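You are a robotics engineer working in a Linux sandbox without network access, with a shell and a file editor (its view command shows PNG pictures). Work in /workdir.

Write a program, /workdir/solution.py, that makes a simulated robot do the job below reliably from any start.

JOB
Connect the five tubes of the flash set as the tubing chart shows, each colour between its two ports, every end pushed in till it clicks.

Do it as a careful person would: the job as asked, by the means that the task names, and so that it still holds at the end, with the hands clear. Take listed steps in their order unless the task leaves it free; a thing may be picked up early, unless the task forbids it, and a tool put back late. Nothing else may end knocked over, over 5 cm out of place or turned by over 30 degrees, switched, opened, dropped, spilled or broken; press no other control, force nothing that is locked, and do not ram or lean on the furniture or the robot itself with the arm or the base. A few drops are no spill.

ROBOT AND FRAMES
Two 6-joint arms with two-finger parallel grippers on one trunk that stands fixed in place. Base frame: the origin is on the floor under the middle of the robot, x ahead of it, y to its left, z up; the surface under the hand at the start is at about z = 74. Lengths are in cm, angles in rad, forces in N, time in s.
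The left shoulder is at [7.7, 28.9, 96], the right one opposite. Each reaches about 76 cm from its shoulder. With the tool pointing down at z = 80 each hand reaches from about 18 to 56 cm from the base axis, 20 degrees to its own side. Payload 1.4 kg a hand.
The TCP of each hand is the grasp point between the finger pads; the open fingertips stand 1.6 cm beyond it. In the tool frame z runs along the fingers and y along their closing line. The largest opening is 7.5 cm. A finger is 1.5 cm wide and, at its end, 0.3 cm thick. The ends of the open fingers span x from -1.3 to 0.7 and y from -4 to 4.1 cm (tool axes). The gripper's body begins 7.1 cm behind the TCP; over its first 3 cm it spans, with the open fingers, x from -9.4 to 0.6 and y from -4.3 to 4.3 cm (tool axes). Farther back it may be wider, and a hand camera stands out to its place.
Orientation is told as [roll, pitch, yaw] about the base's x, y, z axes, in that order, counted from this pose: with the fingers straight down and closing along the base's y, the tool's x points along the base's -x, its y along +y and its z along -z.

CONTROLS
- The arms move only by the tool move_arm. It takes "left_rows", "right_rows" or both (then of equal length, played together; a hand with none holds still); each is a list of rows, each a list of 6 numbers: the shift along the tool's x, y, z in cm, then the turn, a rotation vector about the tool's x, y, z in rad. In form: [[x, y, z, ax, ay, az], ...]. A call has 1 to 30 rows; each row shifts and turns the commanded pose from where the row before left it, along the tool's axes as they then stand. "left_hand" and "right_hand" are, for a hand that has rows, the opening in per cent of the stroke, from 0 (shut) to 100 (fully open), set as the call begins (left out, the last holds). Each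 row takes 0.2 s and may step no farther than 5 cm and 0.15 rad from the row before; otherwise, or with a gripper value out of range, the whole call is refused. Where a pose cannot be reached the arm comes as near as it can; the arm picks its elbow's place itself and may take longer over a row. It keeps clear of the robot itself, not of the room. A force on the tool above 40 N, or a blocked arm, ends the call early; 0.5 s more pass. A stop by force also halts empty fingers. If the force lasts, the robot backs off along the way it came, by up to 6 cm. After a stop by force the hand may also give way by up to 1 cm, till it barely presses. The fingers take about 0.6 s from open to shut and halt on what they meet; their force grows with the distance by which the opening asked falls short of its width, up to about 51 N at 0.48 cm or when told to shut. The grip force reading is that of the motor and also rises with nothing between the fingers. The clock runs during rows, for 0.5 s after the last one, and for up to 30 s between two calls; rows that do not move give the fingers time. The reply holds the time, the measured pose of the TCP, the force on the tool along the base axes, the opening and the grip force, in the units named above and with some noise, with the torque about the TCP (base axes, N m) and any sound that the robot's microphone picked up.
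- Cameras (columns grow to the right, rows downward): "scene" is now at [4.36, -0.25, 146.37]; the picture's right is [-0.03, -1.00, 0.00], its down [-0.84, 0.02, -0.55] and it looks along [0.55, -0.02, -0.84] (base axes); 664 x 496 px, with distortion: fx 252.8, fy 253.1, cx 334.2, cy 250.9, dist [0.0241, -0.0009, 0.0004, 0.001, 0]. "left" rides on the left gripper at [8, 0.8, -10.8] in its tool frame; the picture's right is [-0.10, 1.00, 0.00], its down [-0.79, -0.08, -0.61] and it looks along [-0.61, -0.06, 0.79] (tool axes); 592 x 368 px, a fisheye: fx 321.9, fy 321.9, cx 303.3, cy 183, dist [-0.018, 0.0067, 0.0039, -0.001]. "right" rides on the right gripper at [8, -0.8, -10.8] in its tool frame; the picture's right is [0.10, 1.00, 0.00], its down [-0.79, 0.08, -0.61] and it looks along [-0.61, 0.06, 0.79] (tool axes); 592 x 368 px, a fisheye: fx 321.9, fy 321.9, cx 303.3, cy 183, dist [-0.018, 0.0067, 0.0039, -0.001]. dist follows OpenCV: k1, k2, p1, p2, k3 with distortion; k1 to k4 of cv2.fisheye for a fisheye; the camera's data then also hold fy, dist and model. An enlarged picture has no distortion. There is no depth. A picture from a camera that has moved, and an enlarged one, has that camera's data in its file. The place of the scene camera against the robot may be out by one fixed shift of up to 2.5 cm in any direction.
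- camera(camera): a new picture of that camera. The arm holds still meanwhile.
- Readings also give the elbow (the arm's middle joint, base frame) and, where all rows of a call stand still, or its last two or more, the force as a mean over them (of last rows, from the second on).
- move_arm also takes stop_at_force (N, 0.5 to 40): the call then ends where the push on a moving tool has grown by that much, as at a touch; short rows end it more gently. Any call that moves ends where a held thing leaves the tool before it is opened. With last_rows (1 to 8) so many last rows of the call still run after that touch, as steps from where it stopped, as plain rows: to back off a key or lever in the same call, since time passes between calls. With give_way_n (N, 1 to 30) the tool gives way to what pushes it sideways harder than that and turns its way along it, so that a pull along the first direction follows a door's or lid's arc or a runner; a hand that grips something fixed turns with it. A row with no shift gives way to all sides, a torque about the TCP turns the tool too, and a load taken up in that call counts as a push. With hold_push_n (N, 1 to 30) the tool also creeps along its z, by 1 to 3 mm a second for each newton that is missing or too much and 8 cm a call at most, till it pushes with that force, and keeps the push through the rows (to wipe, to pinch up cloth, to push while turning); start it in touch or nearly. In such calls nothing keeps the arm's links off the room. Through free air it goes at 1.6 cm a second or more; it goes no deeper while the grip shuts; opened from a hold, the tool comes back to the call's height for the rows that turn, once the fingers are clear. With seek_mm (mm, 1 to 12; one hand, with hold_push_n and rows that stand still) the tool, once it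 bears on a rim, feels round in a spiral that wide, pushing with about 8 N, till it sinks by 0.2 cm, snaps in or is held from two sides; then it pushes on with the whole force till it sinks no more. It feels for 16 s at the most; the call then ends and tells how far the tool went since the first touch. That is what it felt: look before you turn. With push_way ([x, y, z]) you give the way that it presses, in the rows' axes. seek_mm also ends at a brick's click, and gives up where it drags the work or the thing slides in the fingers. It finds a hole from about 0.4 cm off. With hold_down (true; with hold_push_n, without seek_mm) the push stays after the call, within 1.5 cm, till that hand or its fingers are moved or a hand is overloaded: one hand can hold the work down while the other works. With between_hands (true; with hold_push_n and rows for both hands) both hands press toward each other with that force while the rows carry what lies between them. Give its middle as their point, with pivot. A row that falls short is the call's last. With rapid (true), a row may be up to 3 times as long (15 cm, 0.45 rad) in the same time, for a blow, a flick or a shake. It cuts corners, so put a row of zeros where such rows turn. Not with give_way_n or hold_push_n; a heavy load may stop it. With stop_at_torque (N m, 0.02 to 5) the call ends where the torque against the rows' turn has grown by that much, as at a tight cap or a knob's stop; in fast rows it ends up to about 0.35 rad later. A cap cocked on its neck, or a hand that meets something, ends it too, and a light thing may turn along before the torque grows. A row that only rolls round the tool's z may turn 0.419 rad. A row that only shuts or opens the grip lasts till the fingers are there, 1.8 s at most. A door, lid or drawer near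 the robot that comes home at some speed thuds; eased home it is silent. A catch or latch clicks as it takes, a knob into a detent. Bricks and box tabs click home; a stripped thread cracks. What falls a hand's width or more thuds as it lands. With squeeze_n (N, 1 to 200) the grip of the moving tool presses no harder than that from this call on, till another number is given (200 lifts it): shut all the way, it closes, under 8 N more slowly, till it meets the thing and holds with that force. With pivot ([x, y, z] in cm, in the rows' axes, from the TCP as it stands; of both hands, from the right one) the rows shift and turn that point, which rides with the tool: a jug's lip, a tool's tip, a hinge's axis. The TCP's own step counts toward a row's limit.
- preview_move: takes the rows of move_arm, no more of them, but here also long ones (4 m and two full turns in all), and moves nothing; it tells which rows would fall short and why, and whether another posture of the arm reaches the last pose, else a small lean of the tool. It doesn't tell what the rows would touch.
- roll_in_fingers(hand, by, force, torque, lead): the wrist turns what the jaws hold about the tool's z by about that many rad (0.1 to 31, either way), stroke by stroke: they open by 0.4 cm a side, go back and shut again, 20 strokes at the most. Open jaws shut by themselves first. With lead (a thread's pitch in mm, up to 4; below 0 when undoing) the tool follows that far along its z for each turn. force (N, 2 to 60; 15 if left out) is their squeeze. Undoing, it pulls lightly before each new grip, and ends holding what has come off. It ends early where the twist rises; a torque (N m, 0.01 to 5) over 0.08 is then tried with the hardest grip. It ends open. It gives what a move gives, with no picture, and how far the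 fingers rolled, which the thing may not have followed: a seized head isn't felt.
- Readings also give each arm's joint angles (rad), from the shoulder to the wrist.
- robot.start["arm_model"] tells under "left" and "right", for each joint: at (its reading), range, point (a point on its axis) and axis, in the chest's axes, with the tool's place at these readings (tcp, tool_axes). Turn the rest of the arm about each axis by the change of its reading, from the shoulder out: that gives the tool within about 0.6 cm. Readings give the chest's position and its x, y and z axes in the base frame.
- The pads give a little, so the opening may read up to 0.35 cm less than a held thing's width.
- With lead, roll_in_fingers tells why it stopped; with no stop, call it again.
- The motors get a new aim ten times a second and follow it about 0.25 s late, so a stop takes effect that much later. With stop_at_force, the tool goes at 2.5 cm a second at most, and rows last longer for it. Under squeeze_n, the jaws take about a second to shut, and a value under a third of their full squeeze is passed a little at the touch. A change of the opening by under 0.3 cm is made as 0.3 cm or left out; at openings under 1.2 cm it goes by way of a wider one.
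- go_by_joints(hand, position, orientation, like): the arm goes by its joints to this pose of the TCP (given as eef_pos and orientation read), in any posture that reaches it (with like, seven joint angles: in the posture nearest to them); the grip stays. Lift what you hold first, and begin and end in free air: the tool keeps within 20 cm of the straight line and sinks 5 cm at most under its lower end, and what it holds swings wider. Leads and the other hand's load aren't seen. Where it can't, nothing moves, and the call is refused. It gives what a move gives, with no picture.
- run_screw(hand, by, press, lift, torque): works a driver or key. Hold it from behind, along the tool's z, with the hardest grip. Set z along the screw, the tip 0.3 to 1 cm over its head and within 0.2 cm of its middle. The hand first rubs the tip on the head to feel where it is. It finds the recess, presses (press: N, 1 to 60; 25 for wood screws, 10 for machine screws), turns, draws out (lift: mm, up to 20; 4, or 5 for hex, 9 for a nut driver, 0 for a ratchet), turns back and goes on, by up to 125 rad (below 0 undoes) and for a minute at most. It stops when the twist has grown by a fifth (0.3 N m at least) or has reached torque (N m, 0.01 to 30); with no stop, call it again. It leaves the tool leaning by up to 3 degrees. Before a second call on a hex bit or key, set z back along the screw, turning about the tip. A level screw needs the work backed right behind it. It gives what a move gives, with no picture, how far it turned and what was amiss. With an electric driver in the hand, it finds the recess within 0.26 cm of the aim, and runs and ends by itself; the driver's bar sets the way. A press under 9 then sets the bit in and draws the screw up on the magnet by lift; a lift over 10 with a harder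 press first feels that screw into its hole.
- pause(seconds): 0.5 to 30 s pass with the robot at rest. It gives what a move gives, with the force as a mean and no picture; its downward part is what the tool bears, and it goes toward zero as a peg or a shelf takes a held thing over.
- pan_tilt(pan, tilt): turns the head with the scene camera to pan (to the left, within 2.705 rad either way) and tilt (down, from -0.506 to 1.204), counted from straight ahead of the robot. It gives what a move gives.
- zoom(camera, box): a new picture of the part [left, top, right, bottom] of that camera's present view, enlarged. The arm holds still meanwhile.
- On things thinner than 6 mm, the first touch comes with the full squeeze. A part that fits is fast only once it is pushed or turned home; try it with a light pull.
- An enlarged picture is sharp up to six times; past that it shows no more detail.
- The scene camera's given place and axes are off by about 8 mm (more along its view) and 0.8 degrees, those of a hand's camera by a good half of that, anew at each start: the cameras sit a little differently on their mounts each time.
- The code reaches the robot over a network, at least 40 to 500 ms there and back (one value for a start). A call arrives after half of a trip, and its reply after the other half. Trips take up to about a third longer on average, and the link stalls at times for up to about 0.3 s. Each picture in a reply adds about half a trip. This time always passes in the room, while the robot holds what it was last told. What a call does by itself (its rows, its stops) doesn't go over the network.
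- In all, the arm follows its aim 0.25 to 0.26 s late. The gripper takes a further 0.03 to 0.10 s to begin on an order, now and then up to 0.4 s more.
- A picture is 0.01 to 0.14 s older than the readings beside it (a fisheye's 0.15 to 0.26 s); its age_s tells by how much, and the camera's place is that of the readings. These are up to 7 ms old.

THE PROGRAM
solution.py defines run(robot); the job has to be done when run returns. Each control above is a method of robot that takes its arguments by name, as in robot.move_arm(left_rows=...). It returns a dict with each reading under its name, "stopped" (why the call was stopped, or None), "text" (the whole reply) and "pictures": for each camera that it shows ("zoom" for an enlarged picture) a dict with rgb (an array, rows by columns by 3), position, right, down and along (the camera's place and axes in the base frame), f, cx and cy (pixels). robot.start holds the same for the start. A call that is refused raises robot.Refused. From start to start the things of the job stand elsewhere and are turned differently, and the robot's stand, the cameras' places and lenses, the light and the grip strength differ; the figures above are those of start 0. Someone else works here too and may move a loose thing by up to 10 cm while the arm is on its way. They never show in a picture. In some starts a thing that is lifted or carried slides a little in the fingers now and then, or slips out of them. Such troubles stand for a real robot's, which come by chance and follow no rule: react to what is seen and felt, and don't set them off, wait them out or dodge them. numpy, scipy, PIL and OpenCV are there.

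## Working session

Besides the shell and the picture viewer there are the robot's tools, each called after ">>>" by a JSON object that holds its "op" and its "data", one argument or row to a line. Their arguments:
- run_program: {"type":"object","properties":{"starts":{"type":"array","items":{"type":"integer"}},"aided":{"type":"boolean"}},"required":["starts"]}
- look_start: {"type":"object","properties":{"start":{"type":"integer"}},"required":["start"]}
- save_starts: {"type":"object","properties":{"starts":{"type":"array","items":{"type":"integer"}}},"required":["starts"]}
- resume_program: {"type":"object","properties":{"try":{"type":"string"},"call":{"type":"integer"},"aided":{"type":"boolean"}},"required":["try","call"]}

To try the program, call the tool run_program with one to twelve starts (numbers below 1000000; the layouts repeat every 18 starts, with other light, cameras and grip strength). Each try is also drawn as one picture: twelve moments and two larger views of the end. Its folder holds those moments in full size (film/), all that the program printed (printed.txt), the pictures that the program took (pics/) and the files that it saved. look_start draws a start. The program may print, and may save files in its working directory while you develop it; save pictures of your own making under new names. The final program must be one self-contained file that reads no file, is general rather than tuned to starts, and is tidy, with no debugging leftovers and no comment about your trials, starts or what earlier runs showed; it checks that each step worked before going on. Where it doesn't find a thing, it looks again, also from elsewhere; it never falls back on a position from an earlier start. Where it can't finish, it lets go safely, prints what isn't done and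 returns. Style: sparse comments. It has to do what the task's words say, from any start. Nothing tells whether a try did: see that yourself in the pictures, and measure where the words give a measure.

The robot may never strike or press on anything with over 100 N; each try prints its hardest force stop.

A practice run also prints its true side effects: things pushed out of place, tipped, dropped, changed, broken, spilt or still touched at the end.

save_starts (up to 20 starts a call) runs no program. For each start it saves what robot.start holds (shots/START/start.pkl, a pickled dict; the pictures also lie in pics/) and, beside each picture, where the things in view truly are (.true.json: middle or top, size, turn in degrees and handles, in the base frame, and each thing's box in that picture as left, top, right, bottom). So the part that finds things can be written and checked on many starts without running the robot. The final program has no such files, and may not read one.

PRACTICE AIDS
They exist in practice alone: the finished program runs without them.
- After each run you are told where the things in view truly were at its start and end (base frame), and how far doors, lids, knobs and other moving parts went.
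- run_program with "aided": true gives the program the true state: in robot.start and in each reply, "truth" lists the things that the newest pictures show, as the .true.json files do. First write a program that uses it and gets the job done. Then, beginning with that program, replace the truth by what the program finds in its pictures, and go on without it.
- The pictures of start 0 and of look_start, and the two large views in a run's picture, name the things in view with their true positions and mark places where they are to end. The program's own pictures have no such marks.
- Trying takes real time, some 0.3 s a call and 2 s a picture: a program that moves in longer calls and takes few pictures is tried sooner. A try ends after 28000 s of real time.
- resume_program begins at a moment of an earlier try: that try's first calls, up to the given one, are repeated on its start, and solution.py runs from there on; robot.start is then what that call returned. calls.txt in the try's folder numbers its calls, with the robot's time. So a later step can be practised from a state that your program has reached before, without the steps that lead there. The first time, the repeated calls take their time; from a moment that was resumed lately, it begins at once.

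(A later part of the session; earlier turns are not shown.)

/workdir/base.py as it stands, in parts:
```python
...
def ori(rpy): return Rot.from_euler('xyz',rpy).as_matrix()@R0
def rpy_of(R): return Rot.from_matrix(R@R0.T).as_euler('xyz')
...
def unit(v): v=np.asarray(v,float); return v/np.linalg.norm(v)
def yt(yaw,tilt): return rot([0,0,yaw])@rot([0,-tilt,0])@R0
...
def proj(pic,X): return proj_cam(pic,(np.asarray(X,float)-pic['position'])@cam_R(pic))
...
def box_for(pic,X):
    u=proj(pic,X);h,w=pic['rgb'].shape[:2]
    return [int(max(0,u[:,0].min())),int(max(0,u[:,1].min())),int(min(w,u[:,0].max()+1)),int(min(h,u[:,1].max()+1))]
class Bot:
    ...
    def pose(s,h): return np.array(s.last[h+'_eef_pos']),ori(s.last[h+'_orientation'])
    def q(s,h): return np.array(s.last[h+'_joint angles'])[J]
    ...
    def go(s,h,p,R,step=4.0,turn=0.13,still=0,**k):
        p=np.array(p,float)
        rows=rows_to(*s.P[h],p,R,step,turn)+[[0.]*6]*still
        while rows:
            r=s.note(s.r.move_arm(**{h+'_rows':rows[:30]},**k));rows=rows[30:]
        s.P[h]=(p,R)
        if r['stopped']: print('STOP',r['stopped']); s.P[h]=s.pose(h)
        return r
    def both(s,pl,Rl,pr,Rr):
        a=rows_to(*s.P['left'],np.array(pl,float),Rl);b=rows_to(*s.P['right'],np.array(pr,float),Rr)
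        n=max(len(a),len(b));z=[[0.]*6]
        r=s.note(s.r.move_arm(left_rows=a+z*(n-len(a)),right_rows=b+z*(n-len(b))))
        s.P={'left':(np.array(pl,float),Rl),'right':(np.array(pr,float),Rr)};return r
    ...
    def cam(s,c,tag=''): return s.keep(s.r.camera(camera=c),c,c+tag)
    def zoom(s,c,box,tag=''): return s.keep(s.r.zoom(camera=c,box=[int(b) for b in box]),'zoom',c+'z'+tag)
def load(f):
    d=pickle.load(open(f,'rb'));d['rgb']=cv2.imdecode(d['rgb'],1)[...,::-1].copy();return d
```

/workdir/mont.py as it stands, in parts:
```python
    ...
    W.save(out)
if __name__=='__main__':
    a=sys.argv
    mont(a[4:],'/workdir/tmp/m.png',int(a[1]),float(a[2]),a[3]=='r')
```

>>> {"op": "run_program", "data": {
  "starts": [0,1,2,3,4,5,6,7,8],
  "aided": true
}}

```text
start 0: the program ran to its end; ended at 6 s after 9 calls; force stops 0; side effects: none; picture: runs/004_start0/film.png
truly, at the start (base frame, cm): red tube middle [45.2, 10.8, 74.3]; red tube end middle [44.2, 26.8, 74.6], turned -175.0 degrees; red tube end middle [46.0, -5.2, 74.6], turned -180.0 degrees; blue tube middle [35.2, -25.5, 74.3]; blue tube end middle [35.6, -9.5, 74.6], turned 179.0 degrees; blue tube end middle [34.9, -41.5, 74.6], turned 179.0 degrees; yellow tube middle [45.6, -21.2, 74.3]; yellow tube end middle [38.0, -3.6, 74.7], turned -51.0 degrees; yellow tube end middle [49.5, -40.4, 74.6], turned -169.0 degrees; green tube middle [41.9, 26.0, 74.3]; green tube end middle [37.7, 44.4, 74.6], turned -167.0 degrees; green tube end middle [46.7, 7.8, 74.7], turned -73.0 degrees; black tube middle [41.8, -4.2, 74.3]; black tube end middle [41.6, 15.9, 74.6], turned -174.0 degrees; black tube end middle [44.0, -24.0, 74.6], turned -161.0 degrees
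truly, at the end (base frame, cm): red tube middle [45.2, 10.8, 74.3]; red tube end middle [44.2, 26.8, 74.6], turned -175.0 degrees; red tube end middle [46.0, -5.2, 74.6], turned -180.0 degrees; blue tube middle [35.2, -25.5, 74.3]; blue tube end middle [35.6, -9.5, 74.6], turned 179.0 degrees; blue tube end middle [34.9, -41.5, 74.6], turned 179.0 degrees; yellow tube middle [45.6, -21.2, 74.3]; yellow tube end middle [38.0, -3.6, 74.7], turned -51.0 degrees; yellow tube end middle [49.5, -40.4, 74.6], turned -169.0 degrees; green tube middle [41.9, 26.0, 74.3]; green tube end middle [37.7, 44.4, 74.6], turned -167.0 degrees; green tube end middle [46.7, 7.8, 74.7], turned -73.0 degrees; black tube middle [41.8, -4.2, 74.3]; black tube end middle [41.6, 15.9, 74.6], turned -174.0 degrees; black tube end middle [44.0, -24.0, 74.6], turned -161.0 degrees; mug middle [49.0, -65.0, 77.7], turned -50.0 degrees

start 1: the program ran to its end; ended at 4 s after 9 calls; force stops 0; side effects: none; picture: runs/004_start1/film.png
truly, at the start (base frame, cm): red tube middle [45.3, 30.5, 74.3]; red tube end middle [48.1, 46.3, 74.6], turned 169.0 degrees; red tube end middle [42.6, 14.7, 74.6], turned 169.0 degrees; blue tube middle [41.4, -14.5, 74.3]; blue tube end middle [42.1, 1.4, 74.6], turned 177.0 degrees; blue tube end middle [40.7, -30.5, 74.6], turned 178.0 degrees; yellow tube middle [49.7, -4.6, 74.3]; yellow tube end middle [51.6, 14.9, 74.6], turned 175.0 degrees; yellow tube end middle [46.9, -24.1, 74.6], turned 170.0 degrees; green tube middle [49.9, 18.3, 74.4]; green tube end middle [48.2, 37.2, 74.6], turned 178.0 degrees; green tube end middle [52.3, -0.4, 74.7], turned -83.0 degrees; black tube middle [47.8, 2.2, 74.4]; black tube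 end middle [46.6, 22.4, 74.6], turned 169.0 degrees; black tube end middle [50.5, -17.8, 74.7], turned -83.0 degrees
truly, at the end (base frame, cm): red tube middle [45.3, 30.5, 74.3]; red tube end middle [48.1, 46.3, 74.6], turned 169.0 degrees; red tube end middle [42.6, 14.7, 74.6], turned 169.0 degrees; blue tube middle [41.4, -14.5, 74.3]; blue tube end middle [42.1, 1.4, 74.6], turned 177.0 degrees; blue tube end middle [40.7, -30.5, 74.6], turned 178.0 degrees; yellow tube middle [49.7, -4.6, 74.3]; yellow tube end middle [51.6, 14.9, 74.6], turned 175.0 degrees; yellow tube end middle [46.9, -24.1, 74.6], turned 170.0 degrees; green tube middle [49.9, 18.3, 74.4]; green tube end middle [48.2, 37.2, 74.6], turned 178.0 degrees; green tube end middle [52.3, -0.4, 74.7], turned -83.0 degrees; black tube middle [47.8, 2.2, 74.4]; black tube end middle [46.6, 22.4, 74.6], turned 169.0 degrees; black tube end middle [50.5, -17.8, 74.7], turned -83.0 degrees; mug middle [54.0, -55.0, 77.7], turned -50.0 degrees

start 2: the program ran to its end; ended at 8 s after 9 calls; force stops 0; side effects: none; picture: runs/004_start2/film.png
truly, at the start (base frame, cm): red tube middle [39.8, 27.7, 74.3]; red tube end middle [40.0, 43.8, 74.6], turned 179.0 degrees; red tube end middle [39.6, 11.7, 74.6], turned 179.0 degrees; blue tube middle [44.8, -17.2, 74.3]; blue tube end middle [46.7, -1.5, 74.6], turned 169.0 degrees; blue tube end middle [41.3, -32.8, 74.6], turned 159.0 degrees; yellow tube middle [47.5, -12.2, 74.3]; yellow tube end middle [47.6, 7.5, 74.6], turned 176.0 degrees; yellow tube end middle [47.2, -32.0, 74.6], turned 175.0 degrees; green tube middle [34.0, 25.6, 74.3]; green tube end middle [35.1, 44.5, 74.6], turned 177.0 degrees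; green tube end middle [32.8, 6.8, 74.6], turned 176.0 degrees; black tube middle [46.1, -3.5, 74.4]; black tube end middle [47.7, 16.7, 74.6], turned 174.0 degrees; black tube end middle [45.7, -23.7, 74.7], turned -94.0 degrees
truly, at the end (base frame, cm): red tube middle [39.8, 27.7, 74.3]; red tube end middle [40.0, 43.8, 74.6], turned 179.0 degrees; red tube end middle [39.6, 11.7, 74.6], turned 179.0 degrees; blue tube middle [44.8, -17.2, 74.3]; blue tube end middle [46.7, -1.5, 74.6], turned 169.0 degrees; blue tube end middle [41.3, -32.8, 74.6], turned 159.0 degrees; yellow tube middle [47.5, -12.2, 74.3]; yellow tube end middle [47.6, 7.5, 74.6], turned 176.0 degrees; yellow tube end middle [47.2, -32.0, 74.6], turned 175.0 degrees; green tube middle [34.0, 25.6, 74.3]; green tube end middle [35.1, 44.5, 74.6], turned 177.0 degrees; green tube end middle [32.8, 6.8, 74.6], turned 176.0 degrees; black tube middle [46.1, -3.5, 74.4]; black tube end middle [47.7, 16.7, 74.6], turned 174.0 degrees; black tube end middle [45.7, -23.7, 74.7], turned -94.0 degrees; mug middle [49.0, -65.0, 77.7], turned -50.0 degrees

start 3: the program ran to its end; ended at 4 s after 9 calls; force stops 0; side effects: none; picture: runs/004_start3/film.png
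truly, at the start (base frame, cm): red tube middle [46.8, 17.7, 74.3]; red tube end middle [46.3, 33.7, 74.6], turned -179.0 degrees; red tube end middle [47.3, 1.7, 74.6], turned -179.0 degrees; blue tube middle [35.1, -29.0, 74.3]; blue tube end middle [35.4, -13.0, 74.6], turned 179.0 degrees; blue tube end middle [34.8, -45.0, 74.6], turned 180.0 degrees; yellow tube middle [42.3, -29.3, 74.3]; yellow tube end middle [40.4, -9.6, 74.6], turned -174.0 degrees; yellow tube end middle [44.2, -48.9, 74.6], turned -174.0 degrees; green tube middle [38.5, 19.2, 74.3]; green tube end middle [41.5, 37.9, 74.6], turned 171.0 degrees; green tube end middle [35.5, 0.5, 74.6], turned 170.0 degrees; black tube middle [44.6, -2.4, 74.3]; black tube end middle [43.8, 17.8, 74.6], turned -178.0 degrees; black tube end middle [45.4, -22.6, 74.6], turned -178.0 degrees
truly, at the end (base frame, cm): red tube middle [46.8, 17.7, 74.3]; red tube end middle [46.3, 33.7, 74.6], turned -179.0 degrees; red tube end middle [47.3, 1.7, 74.6], turned -179.0 degrees; blue tube middle [35.1, -29.0, 74.3]; blue tube end middle [35.4, -13.0, 74.6], turned 179.0 degrees; blue tube end middle [34.8, -45.0, 74.6], turned 180.0 degrees; yellow tube middle [42.3, -29.3, 74.3]; yellow tube end middle [40.4, -9.6, 74.6], turned -174.0 degrees; yellow tube end middle [44.2, -48.9, 74.6], turned -174.0 degrees; green tube middle [38.5, 19.2, 74.3]; green tube end middle [41.5, 37.9, 74.6], turned 171.0 degrees; green tube end middle [35.5, 0.5, 74.6], turned 170.0 degrees; black tube middle [44.6, -2.4, 74.3]; black tube end middle [43.8, 17.8, 74.6], turned -178.0 degrees; black tube end middle [45.4, -22.6, 74.6], turned -178.0 degrees; mug middle [49.0, -70.0, 77.7], turned -50.0 degrees

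start 4: the program ran to its end; ended at 7 s after 9 calls; force stops 0; side effects: none; picture: runs/004_start4/film.png
truly, at the start (base frame, cm): red tube middle [41.5, 18.9, 74.3]; red tube end middle [42.3, 34.9, 74.6], turned 176.0 degrees; red tube end middle [40.7, 2.9, 74.6], turned 177.0 degrees; blue tube middle [35.6, -31.5, 74.3]; blue tube end middle [36.8, -15.6, 74.6], turned 176.0 degrees; blue tube end middle [34.5, -47.5, 74.6], turned 176.0 degrees; yellow tube middle [39.7, -25.7, 74.3]; yellow tube end middle [40.5, -6.0, 74.6], turned 178.0 degrees; yellow tube end middle [39.0, -45.4, 74.6], turned 178.0 degrees; green tube middle [36.6, 22.3, 74.3]; green tube end middle [38.3, 41.1, 74.6], turned 175.0 degrees; green tube end middle [35.0, 3.4, 74.6], turned 174.0 degrees; black tube middle [44.1, 2.7, 74.3]; black tube end middle [45.6, 22.9, 74.6], turned 176.0 degrees; black tube end middle [42.6, -17.4, 74.6], turned 175.0 degrees
truly, at the end (base frame, cm): red tube middle [41.5, 18.9, 74.3]; red tube end middle [42.3, 34.9, 74.6], turned 176.0 degrees; red tube end middle [40.7, 2.9, 74.6], turned 177.0 degrees; blue tube middle [35.6, -31.5, 74.3]; blue tube end middle [36.8, -15.6, 74.6], turned 176.0 degrees; blue tube end middle [34.5, -47.5, 74.6], turned 176.0 degrees; yellow tube middle [39.7, -25.7, 74.3]; yellow tube end middle [40.5, -6.0, 74.6], turned 178.0 degrees; yellow tube end middle [39.0, -45.4, 74.6], turned 178.0 degrees; green tube middle [36.6, 22.3, 74.3]; green tube end middle [38.3, 41.1, 74.6], turned 175.0 degrees; green tube end middle [35.0, 3.4, 74.6], turned 174.0 degrees; black tube middle [44.1, 2.7, 74.3]; black tube end middle [45.6, 22.9, 74.6], turned 176.0 degrees; black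 tube end middle [42.6, -17.4, 74.6], turned 175.0 degrees; mug middle [49.0, -70.0, 77.7], turned -50.0 degrees

start 5: the program ran to its end; ended at 6 s after 9 calls; force stops 0; side effects: none; picture: runs/004_start5/film.png
truly, at the start (base frame, cm): red tube middle [45.9, 30.4, 74.3]; red tube end middle [44.5, 46.4, 74.6], turned -176.0 degrees; red tube end middle [47.3, 14.5, 74.6], turned -176.0 degrees; blue tube middle [36.5, -16.9, 74.3]; blue tube end middle [37.3, -1.0, 74.6], turned 177.0 degrees; blue tube end middle [35.6, -32.9, 74.6], turned 177.0 degrees; yellow tube middle [46.3, -14.0, 74.3]; yellow tube end middle [46.8, 5.7, 74.6], turned 179.0 degrees; yellow tube end middle [45.7, -33.7, 74.6], turned 179.0 degrees; green tube middle [38.5, 37.4, 74.3]; green tube end middle [42.8, 55.9, 74.6], turned 167.0 degrees; green tube end middle [34.3, 19.0, 74.6], turned 167.0 degrees; black tube middle [42.2, 7.1, 74.3]; black tube end middle [42.0, 27.4, 74.6], turned -180.0 degrees; black tube end middle [42.3, -13.1, 74.6], turned -180.0 degrees; mug middle [49.0, -55.0, 77.7], turned -50.0 degrees
truly, at the end (base frame, cm): red tube middle [45.9, 30.4, 74.3]; red tube end middle [44.5, 46.4, 74.6], turned -176.0 degrees; red tube end middle [47.3, 14.5, 74.6], turned -176.0 degrees; blue tube middle [36.5, -16.9, 74.3]; blue tube end middle [37.3, -1.0, 74.6], turned 177.0 degrees; blue tube end middle [35.6, -32.9, 74.6], turned 177.0 degrees; yellow tube middle [46.3, -14.0, 74.3]; yellow tube end middle [46.8, 5.7, 74.6], turned 179.0 degrees; yellow tube end middle [45.7, -33.7, 74.6], turned 179.0 degrees; green tube middle [38.5, 37.4, 74.3]; green tube end middle [42.8, 55.9, 74.6], turned 167.0 degrees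; green tube end middle [34.3, 19.0, 74.6], turned 167.0 degrees; black tube middle [42.2, 7.1, 74.3]; black tube end middle [42.0, 27.4, 74.6], turned -180.0 degrees; black tube end middle [42.3, -13.1, 74.6], turned -180.0 degrees; mug middle [49.0, -55.0, 77.7], turned -50.0 degrees

start 6: the program ran to its end; ended at 5 s after 9 calls; force stops 0; side effects: none; picture: runs/004_start6/film.png
truly, at the start (base frame, cm): red tube middle [41.2, 33.9, 74.3]; red tube end middle [44.9, 49.5, 74.6], turned 170.0 degrees; red tube end middle [37.4, 18.3, 74.7], turned -106.0 degrees; blue tube middle [34.7, -20.0, 74.3]; blue tube end middle [35.9, -4.0, 74.6], turned 176.0 degrees; blue tube end middle [33.6, -35.9, 74.6], turned 177.0 degrees; yellow tube middle [42.5, -18.3, 74.3]; yellow tube end middle [40.3, 1.3, 74.6], turned -173.0 degrees; yellow tube end middle [44.7, -37.9, 74.6], turned -173.0 degrees; green tube middle [38.8, 21.4, 74.3]; green tube end middle [33.4, 39.5, 74.6], turned -165.0 degrees; green tube end middle [42.6, 2.9, 74.6], turned -178.0 degrees; black tube middle [44.8, -4.1, 74.3]; black tube end middle [44.5, 16.2, 74.6], turned -179.0 degrees; black tube end middle [45.0, -24.3, 74.6], turned 180.0 degrees
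truly, at the end (base frame, cm): red tube middle [41.2, 33.9, 74.3]; red tube end middle [44.9, 49.5, 74.6], turned 170.0 degrees; red tube end middle [37.4, 18.3, 74.7], turned -106.0 degrees; blue tube middle [34.7, -20.0, 74.3]; blue tube end middle [35.9, -4.0, 74.6], turned 176.0 degrees; blue tube end middle [33.6, -35.9, 74.6], turned 177.0 degrees; yellow tube middle [42.5, -18.3, 74.3]; yellow tube end middle [40.3, 1.3, 74.6], turned -173.0 degrees; yellow tube end middle [44.7, -37.9, 74.6], turned -173.0 degrees; green tube middle [38.8, 21.4, 74.3]; green tube end middle [33.4, 39.5, 74.6], turned -165.0 degrees; green tube end middle [42.6, 2.9, 74.6], turned -178.0 degrees; black tube middle [44.8, -4.1, 74.3]; black tube end middle [44.5, 16.2, 74.6], turned -179.0 degrees; black tube end middle [45.0, -24.3, 74.6], turned 180.0 degrees; mug middle [49.0, -60.0, 77.7], turned -50.0 degrees

start 7: the program ran to its end; ended at 7 s after 9 calls; force stops 0; side effects: none; picture: runs/004_start7/film.png
truly, at the start (base frame, cm): red tube middle [47.3, 18.8, 74.3]; red tube end middle [48.6, 34.8, 74.6], turned 174.0 degrees; red tube end middle [46.1, 2.8, 74.6], turned 174.0 degrees; blue tube middle [33.1, -27.1, 74.3]; blue tube end middle [33.3, -11.2, 74.6], turned 179.0 degrees; blue tube end middle [32.9, -43.1, 74.6], turned 180.0 degrees; yellow tube middle [43.5, -16.2, 74.3]; yellow tube end middle [39.5, 3.1, 74.6], turned -172.0 degrees; yellow tube end middle [47.8, -35.4, 74.6], turned -170.0 degrees; green tube middle [34.6, 17.2, 74.3]; green tube end middle [34.4, 36.2, 74.6], turned -179.0 degrees; green tube end middle [34.7, -1.7, 74.6], turned 180.0 degrees; black tube middle [44.1, 5.1, 74.3]; black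 tube end middle [45.8, 25.2, 74.6], turned 165.0 degrees; black tube end middle [41.5, -15.0, 74.7], turned -99.0 degrees
truly, at the end (base frame, cm): red tube middle [47.3, 18.8, 74.3]; red tube end middle [48.6, 34.8, 74.6], turned 174.0 degrees; red tube end middle [46.1, 2.8, 74.6], turned 174.0 degrees; blue tube middle [33.1, -27.1, 74.3]; blue tube end middle [33.3, -11.2, 74.6], turned 179.0 degrees; blue tube end middle [32.9, -43.1, 74.6], turned 180.0 degrees; yellow tube middle [43.5, -16.2, 74.3]; yellow tube end middle [39.5, 3.1, 74.6], turned -172.0 degrees; yellow tube end middle [47.8, -35.4, 74.6], turned -170.0 degrees; green tube middle [34.6, 17.2, 74.3]; green tube end middle [34.4, 36.2, 74.6], turned -179.0 degrees; green tube end middle [34.7, -1.7, 74.6], turned 180.0 degrees; black tube middle [44.1, 5.1, 74.3]; black tube end middle [45.8, 25.2, 74.6], turned 165.0 degrees; black tube end middle [41.5, -15.0, 74.7], turned -99.0 degrees; mug middle [49.0, -65.0, 77.7], turned -50.0 degrees

start 8: the program ran to its end; ended at 3 s after 9 calls; force stops 0; side effects: none; picture: runs/004_start8/film.png
truly, at the start (base frame, cm): red tube middle [37.8, 23.9, 74.3]; red tube end middle [38.4, 39.9, 74.6], turned 177.0 degrees; red tube end middle [37.3, 7.8, 74.6], turned 178.0 degrees; blue tube middle [40.7, -19.6, 74.3]; blue tube end middle [46.9, -4.9, 74.7], turned -129.0 degrees; blue tube end middle [35.1, -34.6, 74.6], turned 155.0 degrees; yellow tube middle [45.7, -18.1, 74.3]; yellow tube end middle [45.3, 1.6, 74.6], turned 179.0 degrees; yellow tube end middle [46.2, -37.8, 74.6], turned -178.0 degrees; green tube middle [41.4, 26.5, 74.3]; green tube end middle [42.0, 45.4, 74.6], turned 178.0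 degrees; green tube end middle [40.8, 7.6, 74.6], turned 177.0 degrees; black tube middle [42.7, 0.7, 74.3]; black tube end middle [42.6, 20.9, 74.6], turned -178.0 degrees; black tube end middle [43.0, -19.5, 74.7], turned -89.0 degrees; mug middle [49.0, -65.0, 77.7], turned -50.0 degrees
truly, at the end (base frame, cm): red tube middle [37.8, 23.9, 74.3]; red tube end middle [38.4, 39.9, 74.6], turned 177.0 degrees; red tube end middle [37.3, 7.8, 74.6], turned 178.0 degrees; blue tube middle [40.7, -19.6, 74.3]; blue tube end middle [46.9, -4.9, 74.7], turned -129.0 degrees; blue tube end middle [35.1, -34.6, 74.6], turned 155.0 degrees; yellow tube middle [45.7, -18.1, 74.3]; yellow tube end middle [45.3, 1.6, 74.6], turned 179.0 degrees; yellow tube end middle [46.2, -37.8, 74.6], turned -178.0 degrees; green tube middle [41.4, 26.5, 74.3]; green tube end middle [42.0, 45.4, 74.6], turned 178.0 degrees; green tube end middle [40.8, 7.6, 74.6], turned 177.0 degrees; black tube middle [42.7, 0.7, 74.3]; black tube end middle [42.6, 20.9, 74.6], turned -178.0 degrees; black tube end middle [43.0, -19.5, 74.7], turned -89.0 degrees; mug middle [49.0, -65.0, 77.7], turned -50.0 degrees
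```

```bash
cd /workdir; cat > show.py <<'EOF'
import sys,glob
from base import *
def mont(ims,out='/workdir/tmp/m.png',cols=3,scale=1.0,names=None):
    ims=[cv2.resize(i,None,fx=scale,fy=scale,interpolation=cv2.INTER_AREA if scale<1 else cv2.INTER_CUBIC) for i in ims]
    w=max(i.shape[1] for i in ims);h=max(i.shape[0] for i in ims)
    W=np.zeros((h*((len(ims)+cols-1)//cols),w*min(cols,len(ims)),3),np.uint8)
    for k,i in enumerate(ims):
        i=np.ascontiguousarray(i if i.ndim==3 else np.dstack([i]*3))
        if names: cv2.putText(i,names[k],(3,12),0,0.45,(255,0,255),1)
        W[(k//cols)*h:(k//cols)*h+i.shape[0],(k%cols)*w:(k%cols)*w+i.shape[1]]=i
    cv2.imwrite(out,W[...,::-1])
if __name__=='__main__':
    a=sys.argv;fs=a[3:]
    ims=[]
    for f in fs:
        i=load(f)['rgb'] if f.endswith('pkl') else cv2.imread(f)[...,::-1]
        if 'left' in f or 'right' in f: i=i[::-1,::-1]
        ims.append(i)
    mont(ims,cols=int(a[1]),scale=float(a[2]),names=[f.split('start')[-1][:-4] for f in fs])
EOF
python3 show.py 5 0.45 runs/004_start*/k/*chart.pkl; cp tmp/m.png tmp/m0.png; python3 show.py 3 0.9 runs/004_start[128]/k/*tab.pkl
```

```text
(no output)
```

View /workdir/tmp/m0.png

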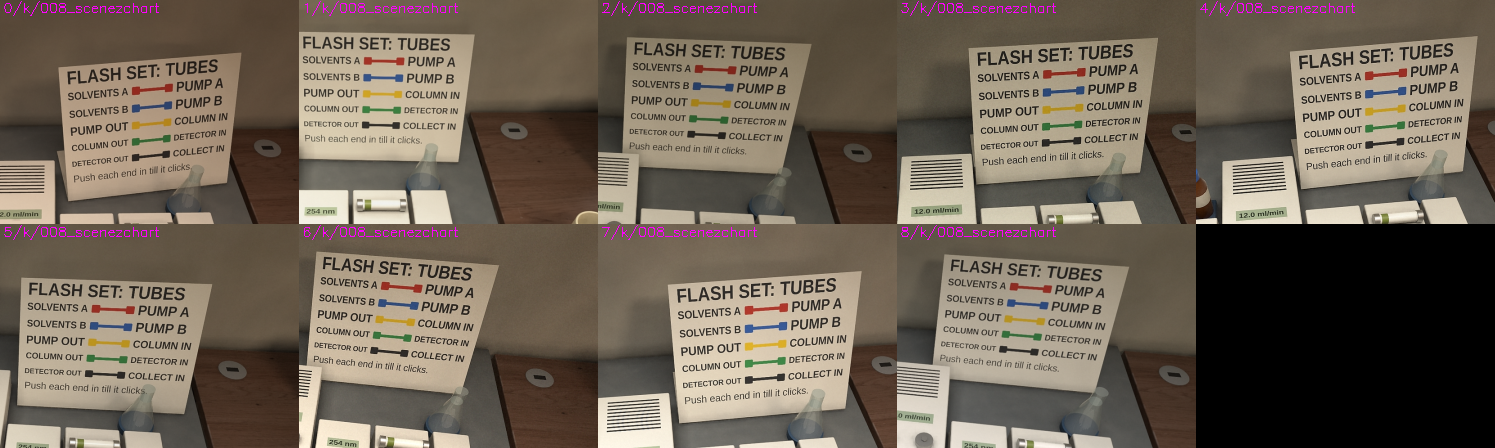

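View /workdir/tmp/m.png

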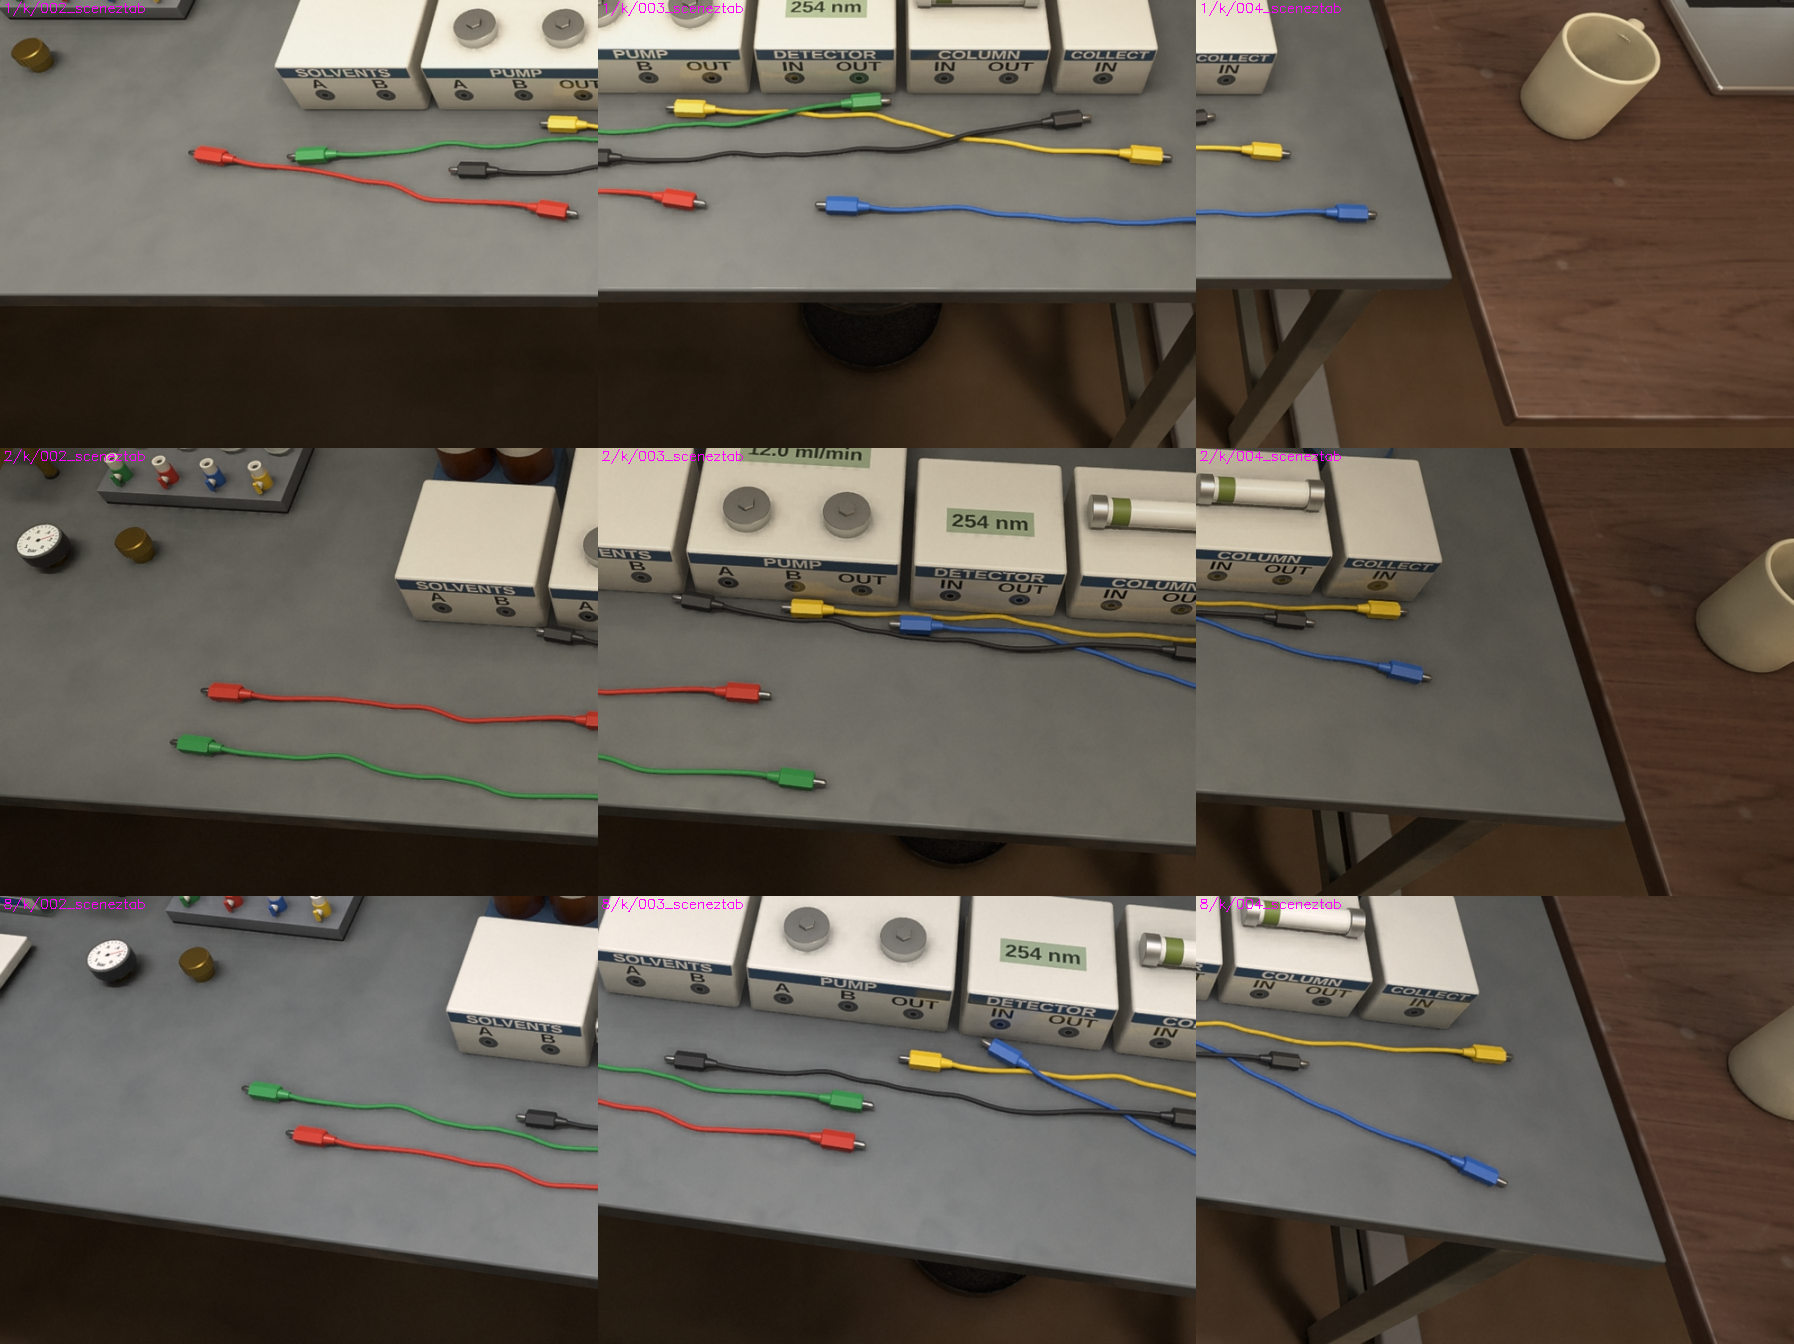

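```bash
cd /workdir; cat > solution.py <<'EOF'
import sys; sys.path.insert(0,'/workdir')
from base import *
def run(robot):
    b=Bot(robot)
    pickle.dump({k:v for k,v in robot.start.items() if k!='pictures'},open('start.pkl','wb'))
    b.both([20,50,101],yt(0.5,0),[20,-50,101],yt(-0.5,0))
    sc=b.cam('scene')
    for y in (20,7,-7,-20):
        b.zoom('scene',box_for(sc,[[x,y+d,76] for x in(48,56) for d in(-10,10)]),'set')
    p=np.array([30,2,100.]);los=unit(p-sc['position']);z=unit(np.array([0,1.,0])-los*los[1])
    b.go('right',[30,-20,102],yt(0.8,0.5))
    for name,R in (('front',np.c_[los,np.cross(z,los),z]),('side',np.c_[np.cross(-los,z),-los,z])):
        b.go('right',p,R,right_hand=20,still=3);print(name,b.pose('right'),b.q('right'))
        b.zoom('scene',box_for(sc,[p+R@np.array([x,y,zz]) for x in(-5,5) for y in(-5,5) for zz in(-10,3)]),name)
        b.zoom('scene',box_for(sc,[p+R@np.array([x,y,zz]) for x in(-12,12) for y in(-12,12) for zz in(-25,3)]),name)
    b.go('right',[30,-20,102],yt(0.8,0.5),right_hand=100)
    b.go('right',[20,-50,101],yt(-0.5,0))
    rng=np.random.default_rng(0)
    for h,sg in(('left',1),('right',-1)):
        b.go(h,[35,sg*25,92],yt(0,0.4))
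        for (x,y,z,yaw,tilt) in [(44,22,79,0,.52),(44,12,79,0,.52),(44,2,79,0,.52),(44,-7,79,0,.52),(44,2,79,0,.52),(44,12,79,0,.52),(44,12,79,0,.7),(44,12,79,0,.3),(44,12,79,0,.52),(36,12,79,0,.52),(44,12,85,0,.52),(44,12,79,0,.52),(40,22,79,.6,.52),(40,22,79,-.6,.52),(40,5,79,-.8,.52),(40,5,79,.6,.52),(36,12,85,0,0)]:
            r=b.go(h,[x,sg*y,z],yt(sg*yaw,tilt),still=2)
            print(h,x,y,z,yaw,tilt,b.pose(h)[0],rpy_of(b.pose(h)[1]).round(3),r[h+'_contact_force'])
            b.zoom(h,[70,20,540,310],'cal')
        b.go(h,[20,sg*50,101],yt(sg*0.5,0))
EOF
```

```text
(no output)
```

>>> {"op": "run_program", "data": {
  "starts": [3],
  "aided": true
}}

```text
start 3: the program ran to its end; ended at 100 s after 87 calls; force stops 0; side effects: none; picture: runs/005_start3/film.png
truly, at the start (base frame, cm): red tube middle [46.8, 17.7, 74.3]; red tube end middle [46.3, 33.7, 74.6], turned -179.0 degrees; red tube end middle [47.3, 1.7, 74.6], turned -179.0 degrees; blue tube middle [35.1, -29.0, 74.3]; blue tube end middle [35.4, -13.0, 74.6], turned 179.0 degrees; blue tube end middle [34.8, -45.0, 74.6], turned 180.0 degrees; yellow tube middle [42.3, -29.3, 74.3]; yellow tube end middle [40.4, -9.6, 74.6], turned -174.0 degrees; yellow tube end middle [44.2, -48.9, 74.6], turned -174.0 degrees; green tube middle [38.5, 19.2, 74.3]; green tube end middle [41.5, 37.9, 74.6], turned 171.0 degrees; green tube end middle [35.5, 0.5, 74.6], turned 170.0 degrees; black tube middle [44.6, -2.4, 74.3]; black tube end middle [43.8, 17.8, 74.6], turned -178.0 degrees; black tube end middle [45.4, -22.6, 74.6], turned -178.0 degrees
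truly, at the end (base frame, cm): red tube middle [46.8, 17.7, 74.3]; red tube end middle [46.3, 33.7, 74.6], turned -179.0 degrees; red tube end middle [47.3, 1.7, 74.6], turned -179.0 degrees; blue tube middle [35.1, -29.0, 74.3]; blue tube end middle [35.4, -13.0, 74.6], turned 179.0 degrees; blue tube end middle [34.8, -45.0, 74.6], turned 180.0 degrees; yellow tube middle [42.3, -29.3, 74.3]; yellow tube end middle [40.4, -9.6, 74.6], turned -174.0 degrees; yellow tube end middle [44.2, -48.9, 74.6], turned -174.0 degrees; green tube middle [38.5, 19.2, 74.3]; green tube end middle [41.5, 37.9, 74.6], turned 171.0 degrees; green tube end middle [35.5, 0.5, 74.6], turned 170.0 degrees; black tube middle [44.6, -2.4, 74.3]; black tube end middle [43.8, 17.8, 74.6], turned -178.0 degrees; black tube end middle [45.4, -22.6, 74.6], turned -178.0 degrees; mug middle [49.0, -70.0, 77.7], turned -50.0 degrees
 2 79 0 0.52 [44.1   1.82 79.02] [ 0.004 -0.52   0.002] [1.4, -0.5, -1.1]
left 44 12 79 0 0.52 [43.91 12.08 78.77] [ 0.003 -0.518  0.   ] [2.1, -0.1, -0.3]
left 44 12 79 0 0.7 [43.88 11.99 78.95] [-0.002 -0.698  0.007] [0.0, -0.7, -0.5]
left 44 12 79 0 0.3 [44.04 11.95 79.11] [ 0.005 -0.306 -0.002] [-1.6, 0.5, -0.4]
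left 44 12 79 0 0.52 [43.91 12.09 78.96] [ 0.    -0.513  0.   ] [1.8, -0.9, -1.2]
left 36 12 79 0 0.52 [35.88 12.13 79.29] [ 0.002 -0.513 -0.005] [1.6, -1.7, -0.3]
left 44 12 85 0 0.52 [43.9  12.17 85.07] [ 0.    -0.522  0.002] [-1.2, 0.7, -0.1]
left 44 12 79 0 0.52 [43.89 12.12 79.13] [ 0.002 -0.522  0.   ] [-0.4, 0.3, 0.8]
left 40 22 79 0.6 0.52 [40.19 21.92 79.14] [-0.005 -0.52   0.597] [1.5, 0.7, -0.8]
left 40 22 79 -0.6 0.52 [40.04 21.94 79.16] [ 0.005 -0.524 -0.602] [-1.4, -0.5, -0.3]
left 40 5 79 -0.8 0.52 [40.15  5.14 79.19] [ 0.    -0.522 -0.803] [0.2, 0.3, -0.5]
left 40 5 79 0.6 0.52 [39.9   5.03 79.07] [-0.004 -0.519  0.597] [1.8, -1.6, -0.6]
left 36 12 85 0 0 [36.08 12.15 85.06] [ 0.003 -0.007  0.004] [0.6, 0.0, 1.0]
right 44 22 79 0 0.52 [ 44.15 -22.07  79.27] [ 0.    -0.523  0.   ] [-1.3, -0.5, 1.2]
right 44 12 79 0 0.52 [ 44.04 -11.93  79.09] [ 0.002 -0.523  0.   ] [-0.7, -1.5, 0.8]
right 44 2 79 0 0.52 [44.05 -1.91 79.18] [ 0.    -0.522  0.002] [-1.1, -1.0, -0.1]
right 44 -7 79 0 0.52 [44.16  7.03 79.04] [ 0.002 -0.522  0.002] [-1.9, -1.0, -0.4]
right 44 2 79 0 0.52 [44.   -2.24 79.01] [-0.005 -0.522 -0.005] [2.0, 0.6, -0.5]
right 44 12 79 0 0.52 [ 43.84 -12.05  79.05] [-0.003 -0.522 -0.005] [1.0, -0.1, 0.6]
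right 44 12 79 0 0.7 [ 43.85 -12.11  78.97] [ 0.007 -0.695 -0.011] [1.2, 0.7, -1.4]
right 44 12 79 0 0.3 [ 43.91 -12.12  79.04] [-0.003 -0.304  0.   ] [-0.5, 1.0, 0.3]
right 44 12 79 0 0.52 [ 43.97 -12.1   78.93] [ 0.    -0.517 -0.001] [2.7, 1.1, -1.2]
right 36 12 79 0 0.52 [ 35.65 -12.18  79.1 ] [-0.005 -0.515  0.006] [0.9, 1.0, -2.1]
right 44 12 85 0 0.52 [ 44.01 -12.3   85.14] [-0.002 -0.524 -0.004] [-1.4, -0.4, 0.5]
right 44 12 79 0 0.52 [ 43.97 -12.12  79.21] [-0.003 -0.52  -0.   ] [-0.7, -0.5, 0.0]
right 40 22 79 0.6 0.52 [ 39.97 -21.9   78.95] [ 0.002 -0.518 -0.602] [1.2, 1.1, -0.4]
right 40 22 79 -0.6 0.52 [ 40.11 -22.06  79.19] [-0.002 -0.526  0.593] [-0.8, 0.1, 0.7]
right 40 5 79 -0.8 0.52 [40.16 -5.09 79.28] [-0.    -0.525  0.799] [-1.9, -0.4, -0.2]
right 40 5 79 0.6 0.52 [40.09 -5.01 79.18] [ 0.    -0.52  -0.599] [-1.0, -2.0, 0.2]
right 36 12 85 0 0 [ 36.   -12.02  85.03] [-0.002 -0.005  0.   ] [-0.1, 0.6, -0.1]
```

```bash
cd /workdir; python3 show.py 2 1 runs/005_start3/k/*front.pkl runs/005_start3/k/*side.pkl
```

```text
(no output)
```

View /workdir/tmp/m.png

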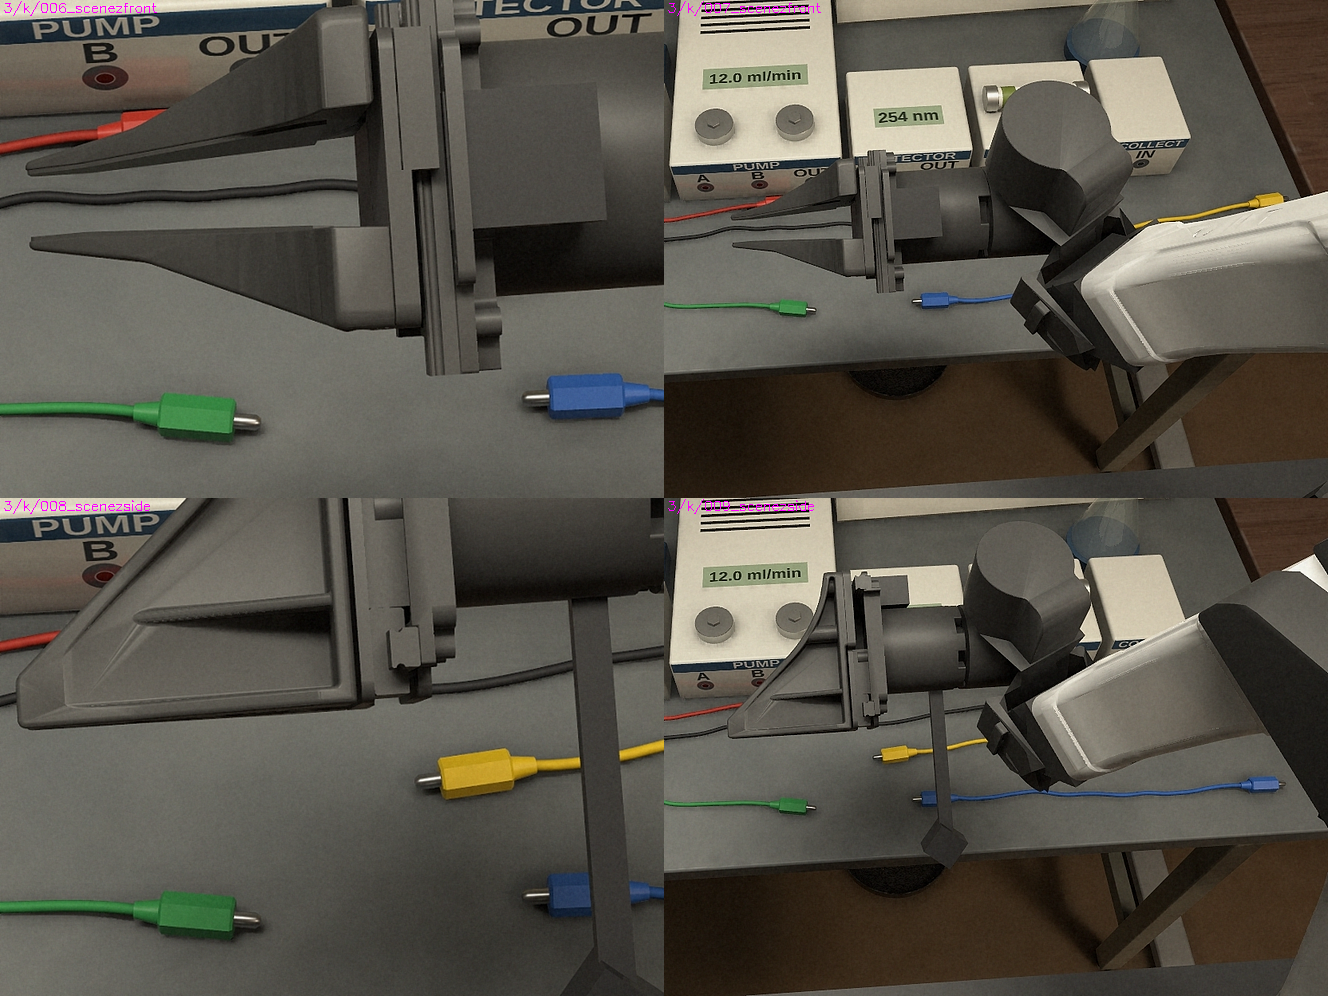

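```bash
cd /workdir; head -c 600 runs/005_start3/printed.txt; python3 - <<'EOF'
from base import *
from show import mont
ims=[]
for f in ('008_scenezside','009_scenezside'):
    p=load(f'runs/005_start3/k/{f}.pkl');r=p['read'];P=np.array(r['right_eef_pos']);R=ori(r['right_orientation'])
    s=60;xs=np.arange(-11,11,1/s)[::1];zs=np.arange(-12,3,1/s)
    X,Z=np.meshgrid(xs,zs);W=P+np.stack([X,0*X+(1.0 if (R.T@(p['position']-P))[1]>0 else -1.0),Z],-1)@R.T
    uv=proj(p,W).astype(np.float32);im=cv2.remap(p['rgb'],uv[...,0],uv[...,1],cv2.INTER_CUBIC)
    im=np.clip(im*1.6,0,255).astype(np.uint8)
    for x in range(-11,11): cv2.line(im,((x+11)*s,0),((x+11)*s,9999),(0,255,255) if x else (255,0,0),1)
    for z in range(-12,3): cv2.line(im,(0,(z+12)*s),(9999,(z+12)*s),(0,255,255) if z else (255,0,0),1)
    ims.append(im)
mont(ims[1:],cols=1,scale=0.9)
EOF
```

```text
front (array([30.11,  1.93, 99.89]), array([[ 0.4828124 , -0.87554363, -0.01776349],
       [ 0.04045384,  0.00203611,  0.99917933],
       [-0.87478893, -0.48313478,  0.03640216]])) [ 0.599  0.068  2.639 -1.203  0.581 -0.45 ]
side (array([ 30.06,   2.  , 100.04]), array([[-0.8732305 , -0.48681189, -0.02196986],
       [ 0.00174646, -0.0482103 ,  0.99883568],
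       [-0.48730426,  0.87217541,  0.0429489 ]])) [ 0.499  0.305  2.445 -1.272  0.478  1.143]
left 44 22 79 0 0.52 [44.08 21.86 79.3 ] [ 0.002 -0.518 -0.006] [-1.1, -0.3, 0.3]
left 44 12 79 0 0.52 [44.02 11.91 78.97] [-0.002 -0.522 -0.004
```

View /workdir/tmp/m.png

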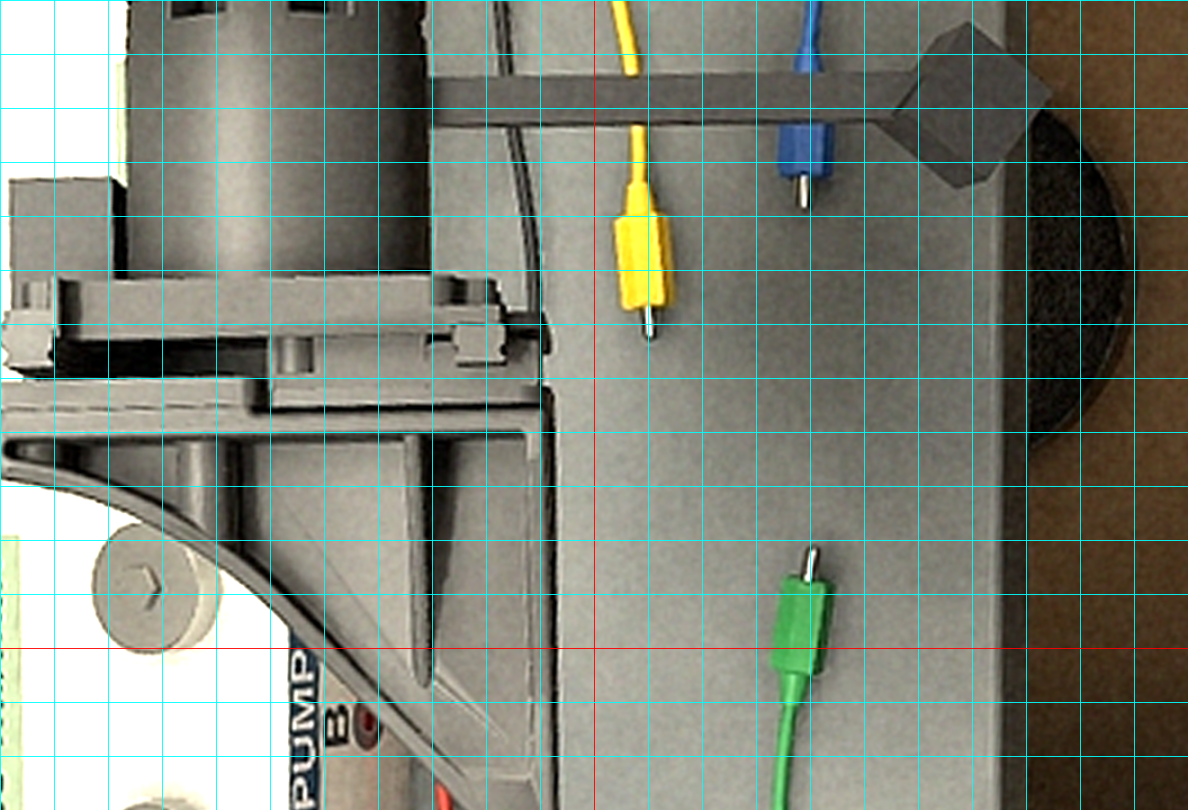

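```bash
cd /workdir; python3 show.py 3 1 runs/005_start3/k/{010,011,013,016,022,026,027,028,030}*cal.pkl; python3 -c "
from base import *
p=load('runs/005_start3/k/010_leftzcal.pkl');print(p['rgb'].shape,p['f'],p['cx'],p['cy'])"
```

```text
(592, 592, 3) 288.2 292.5 322.6
```

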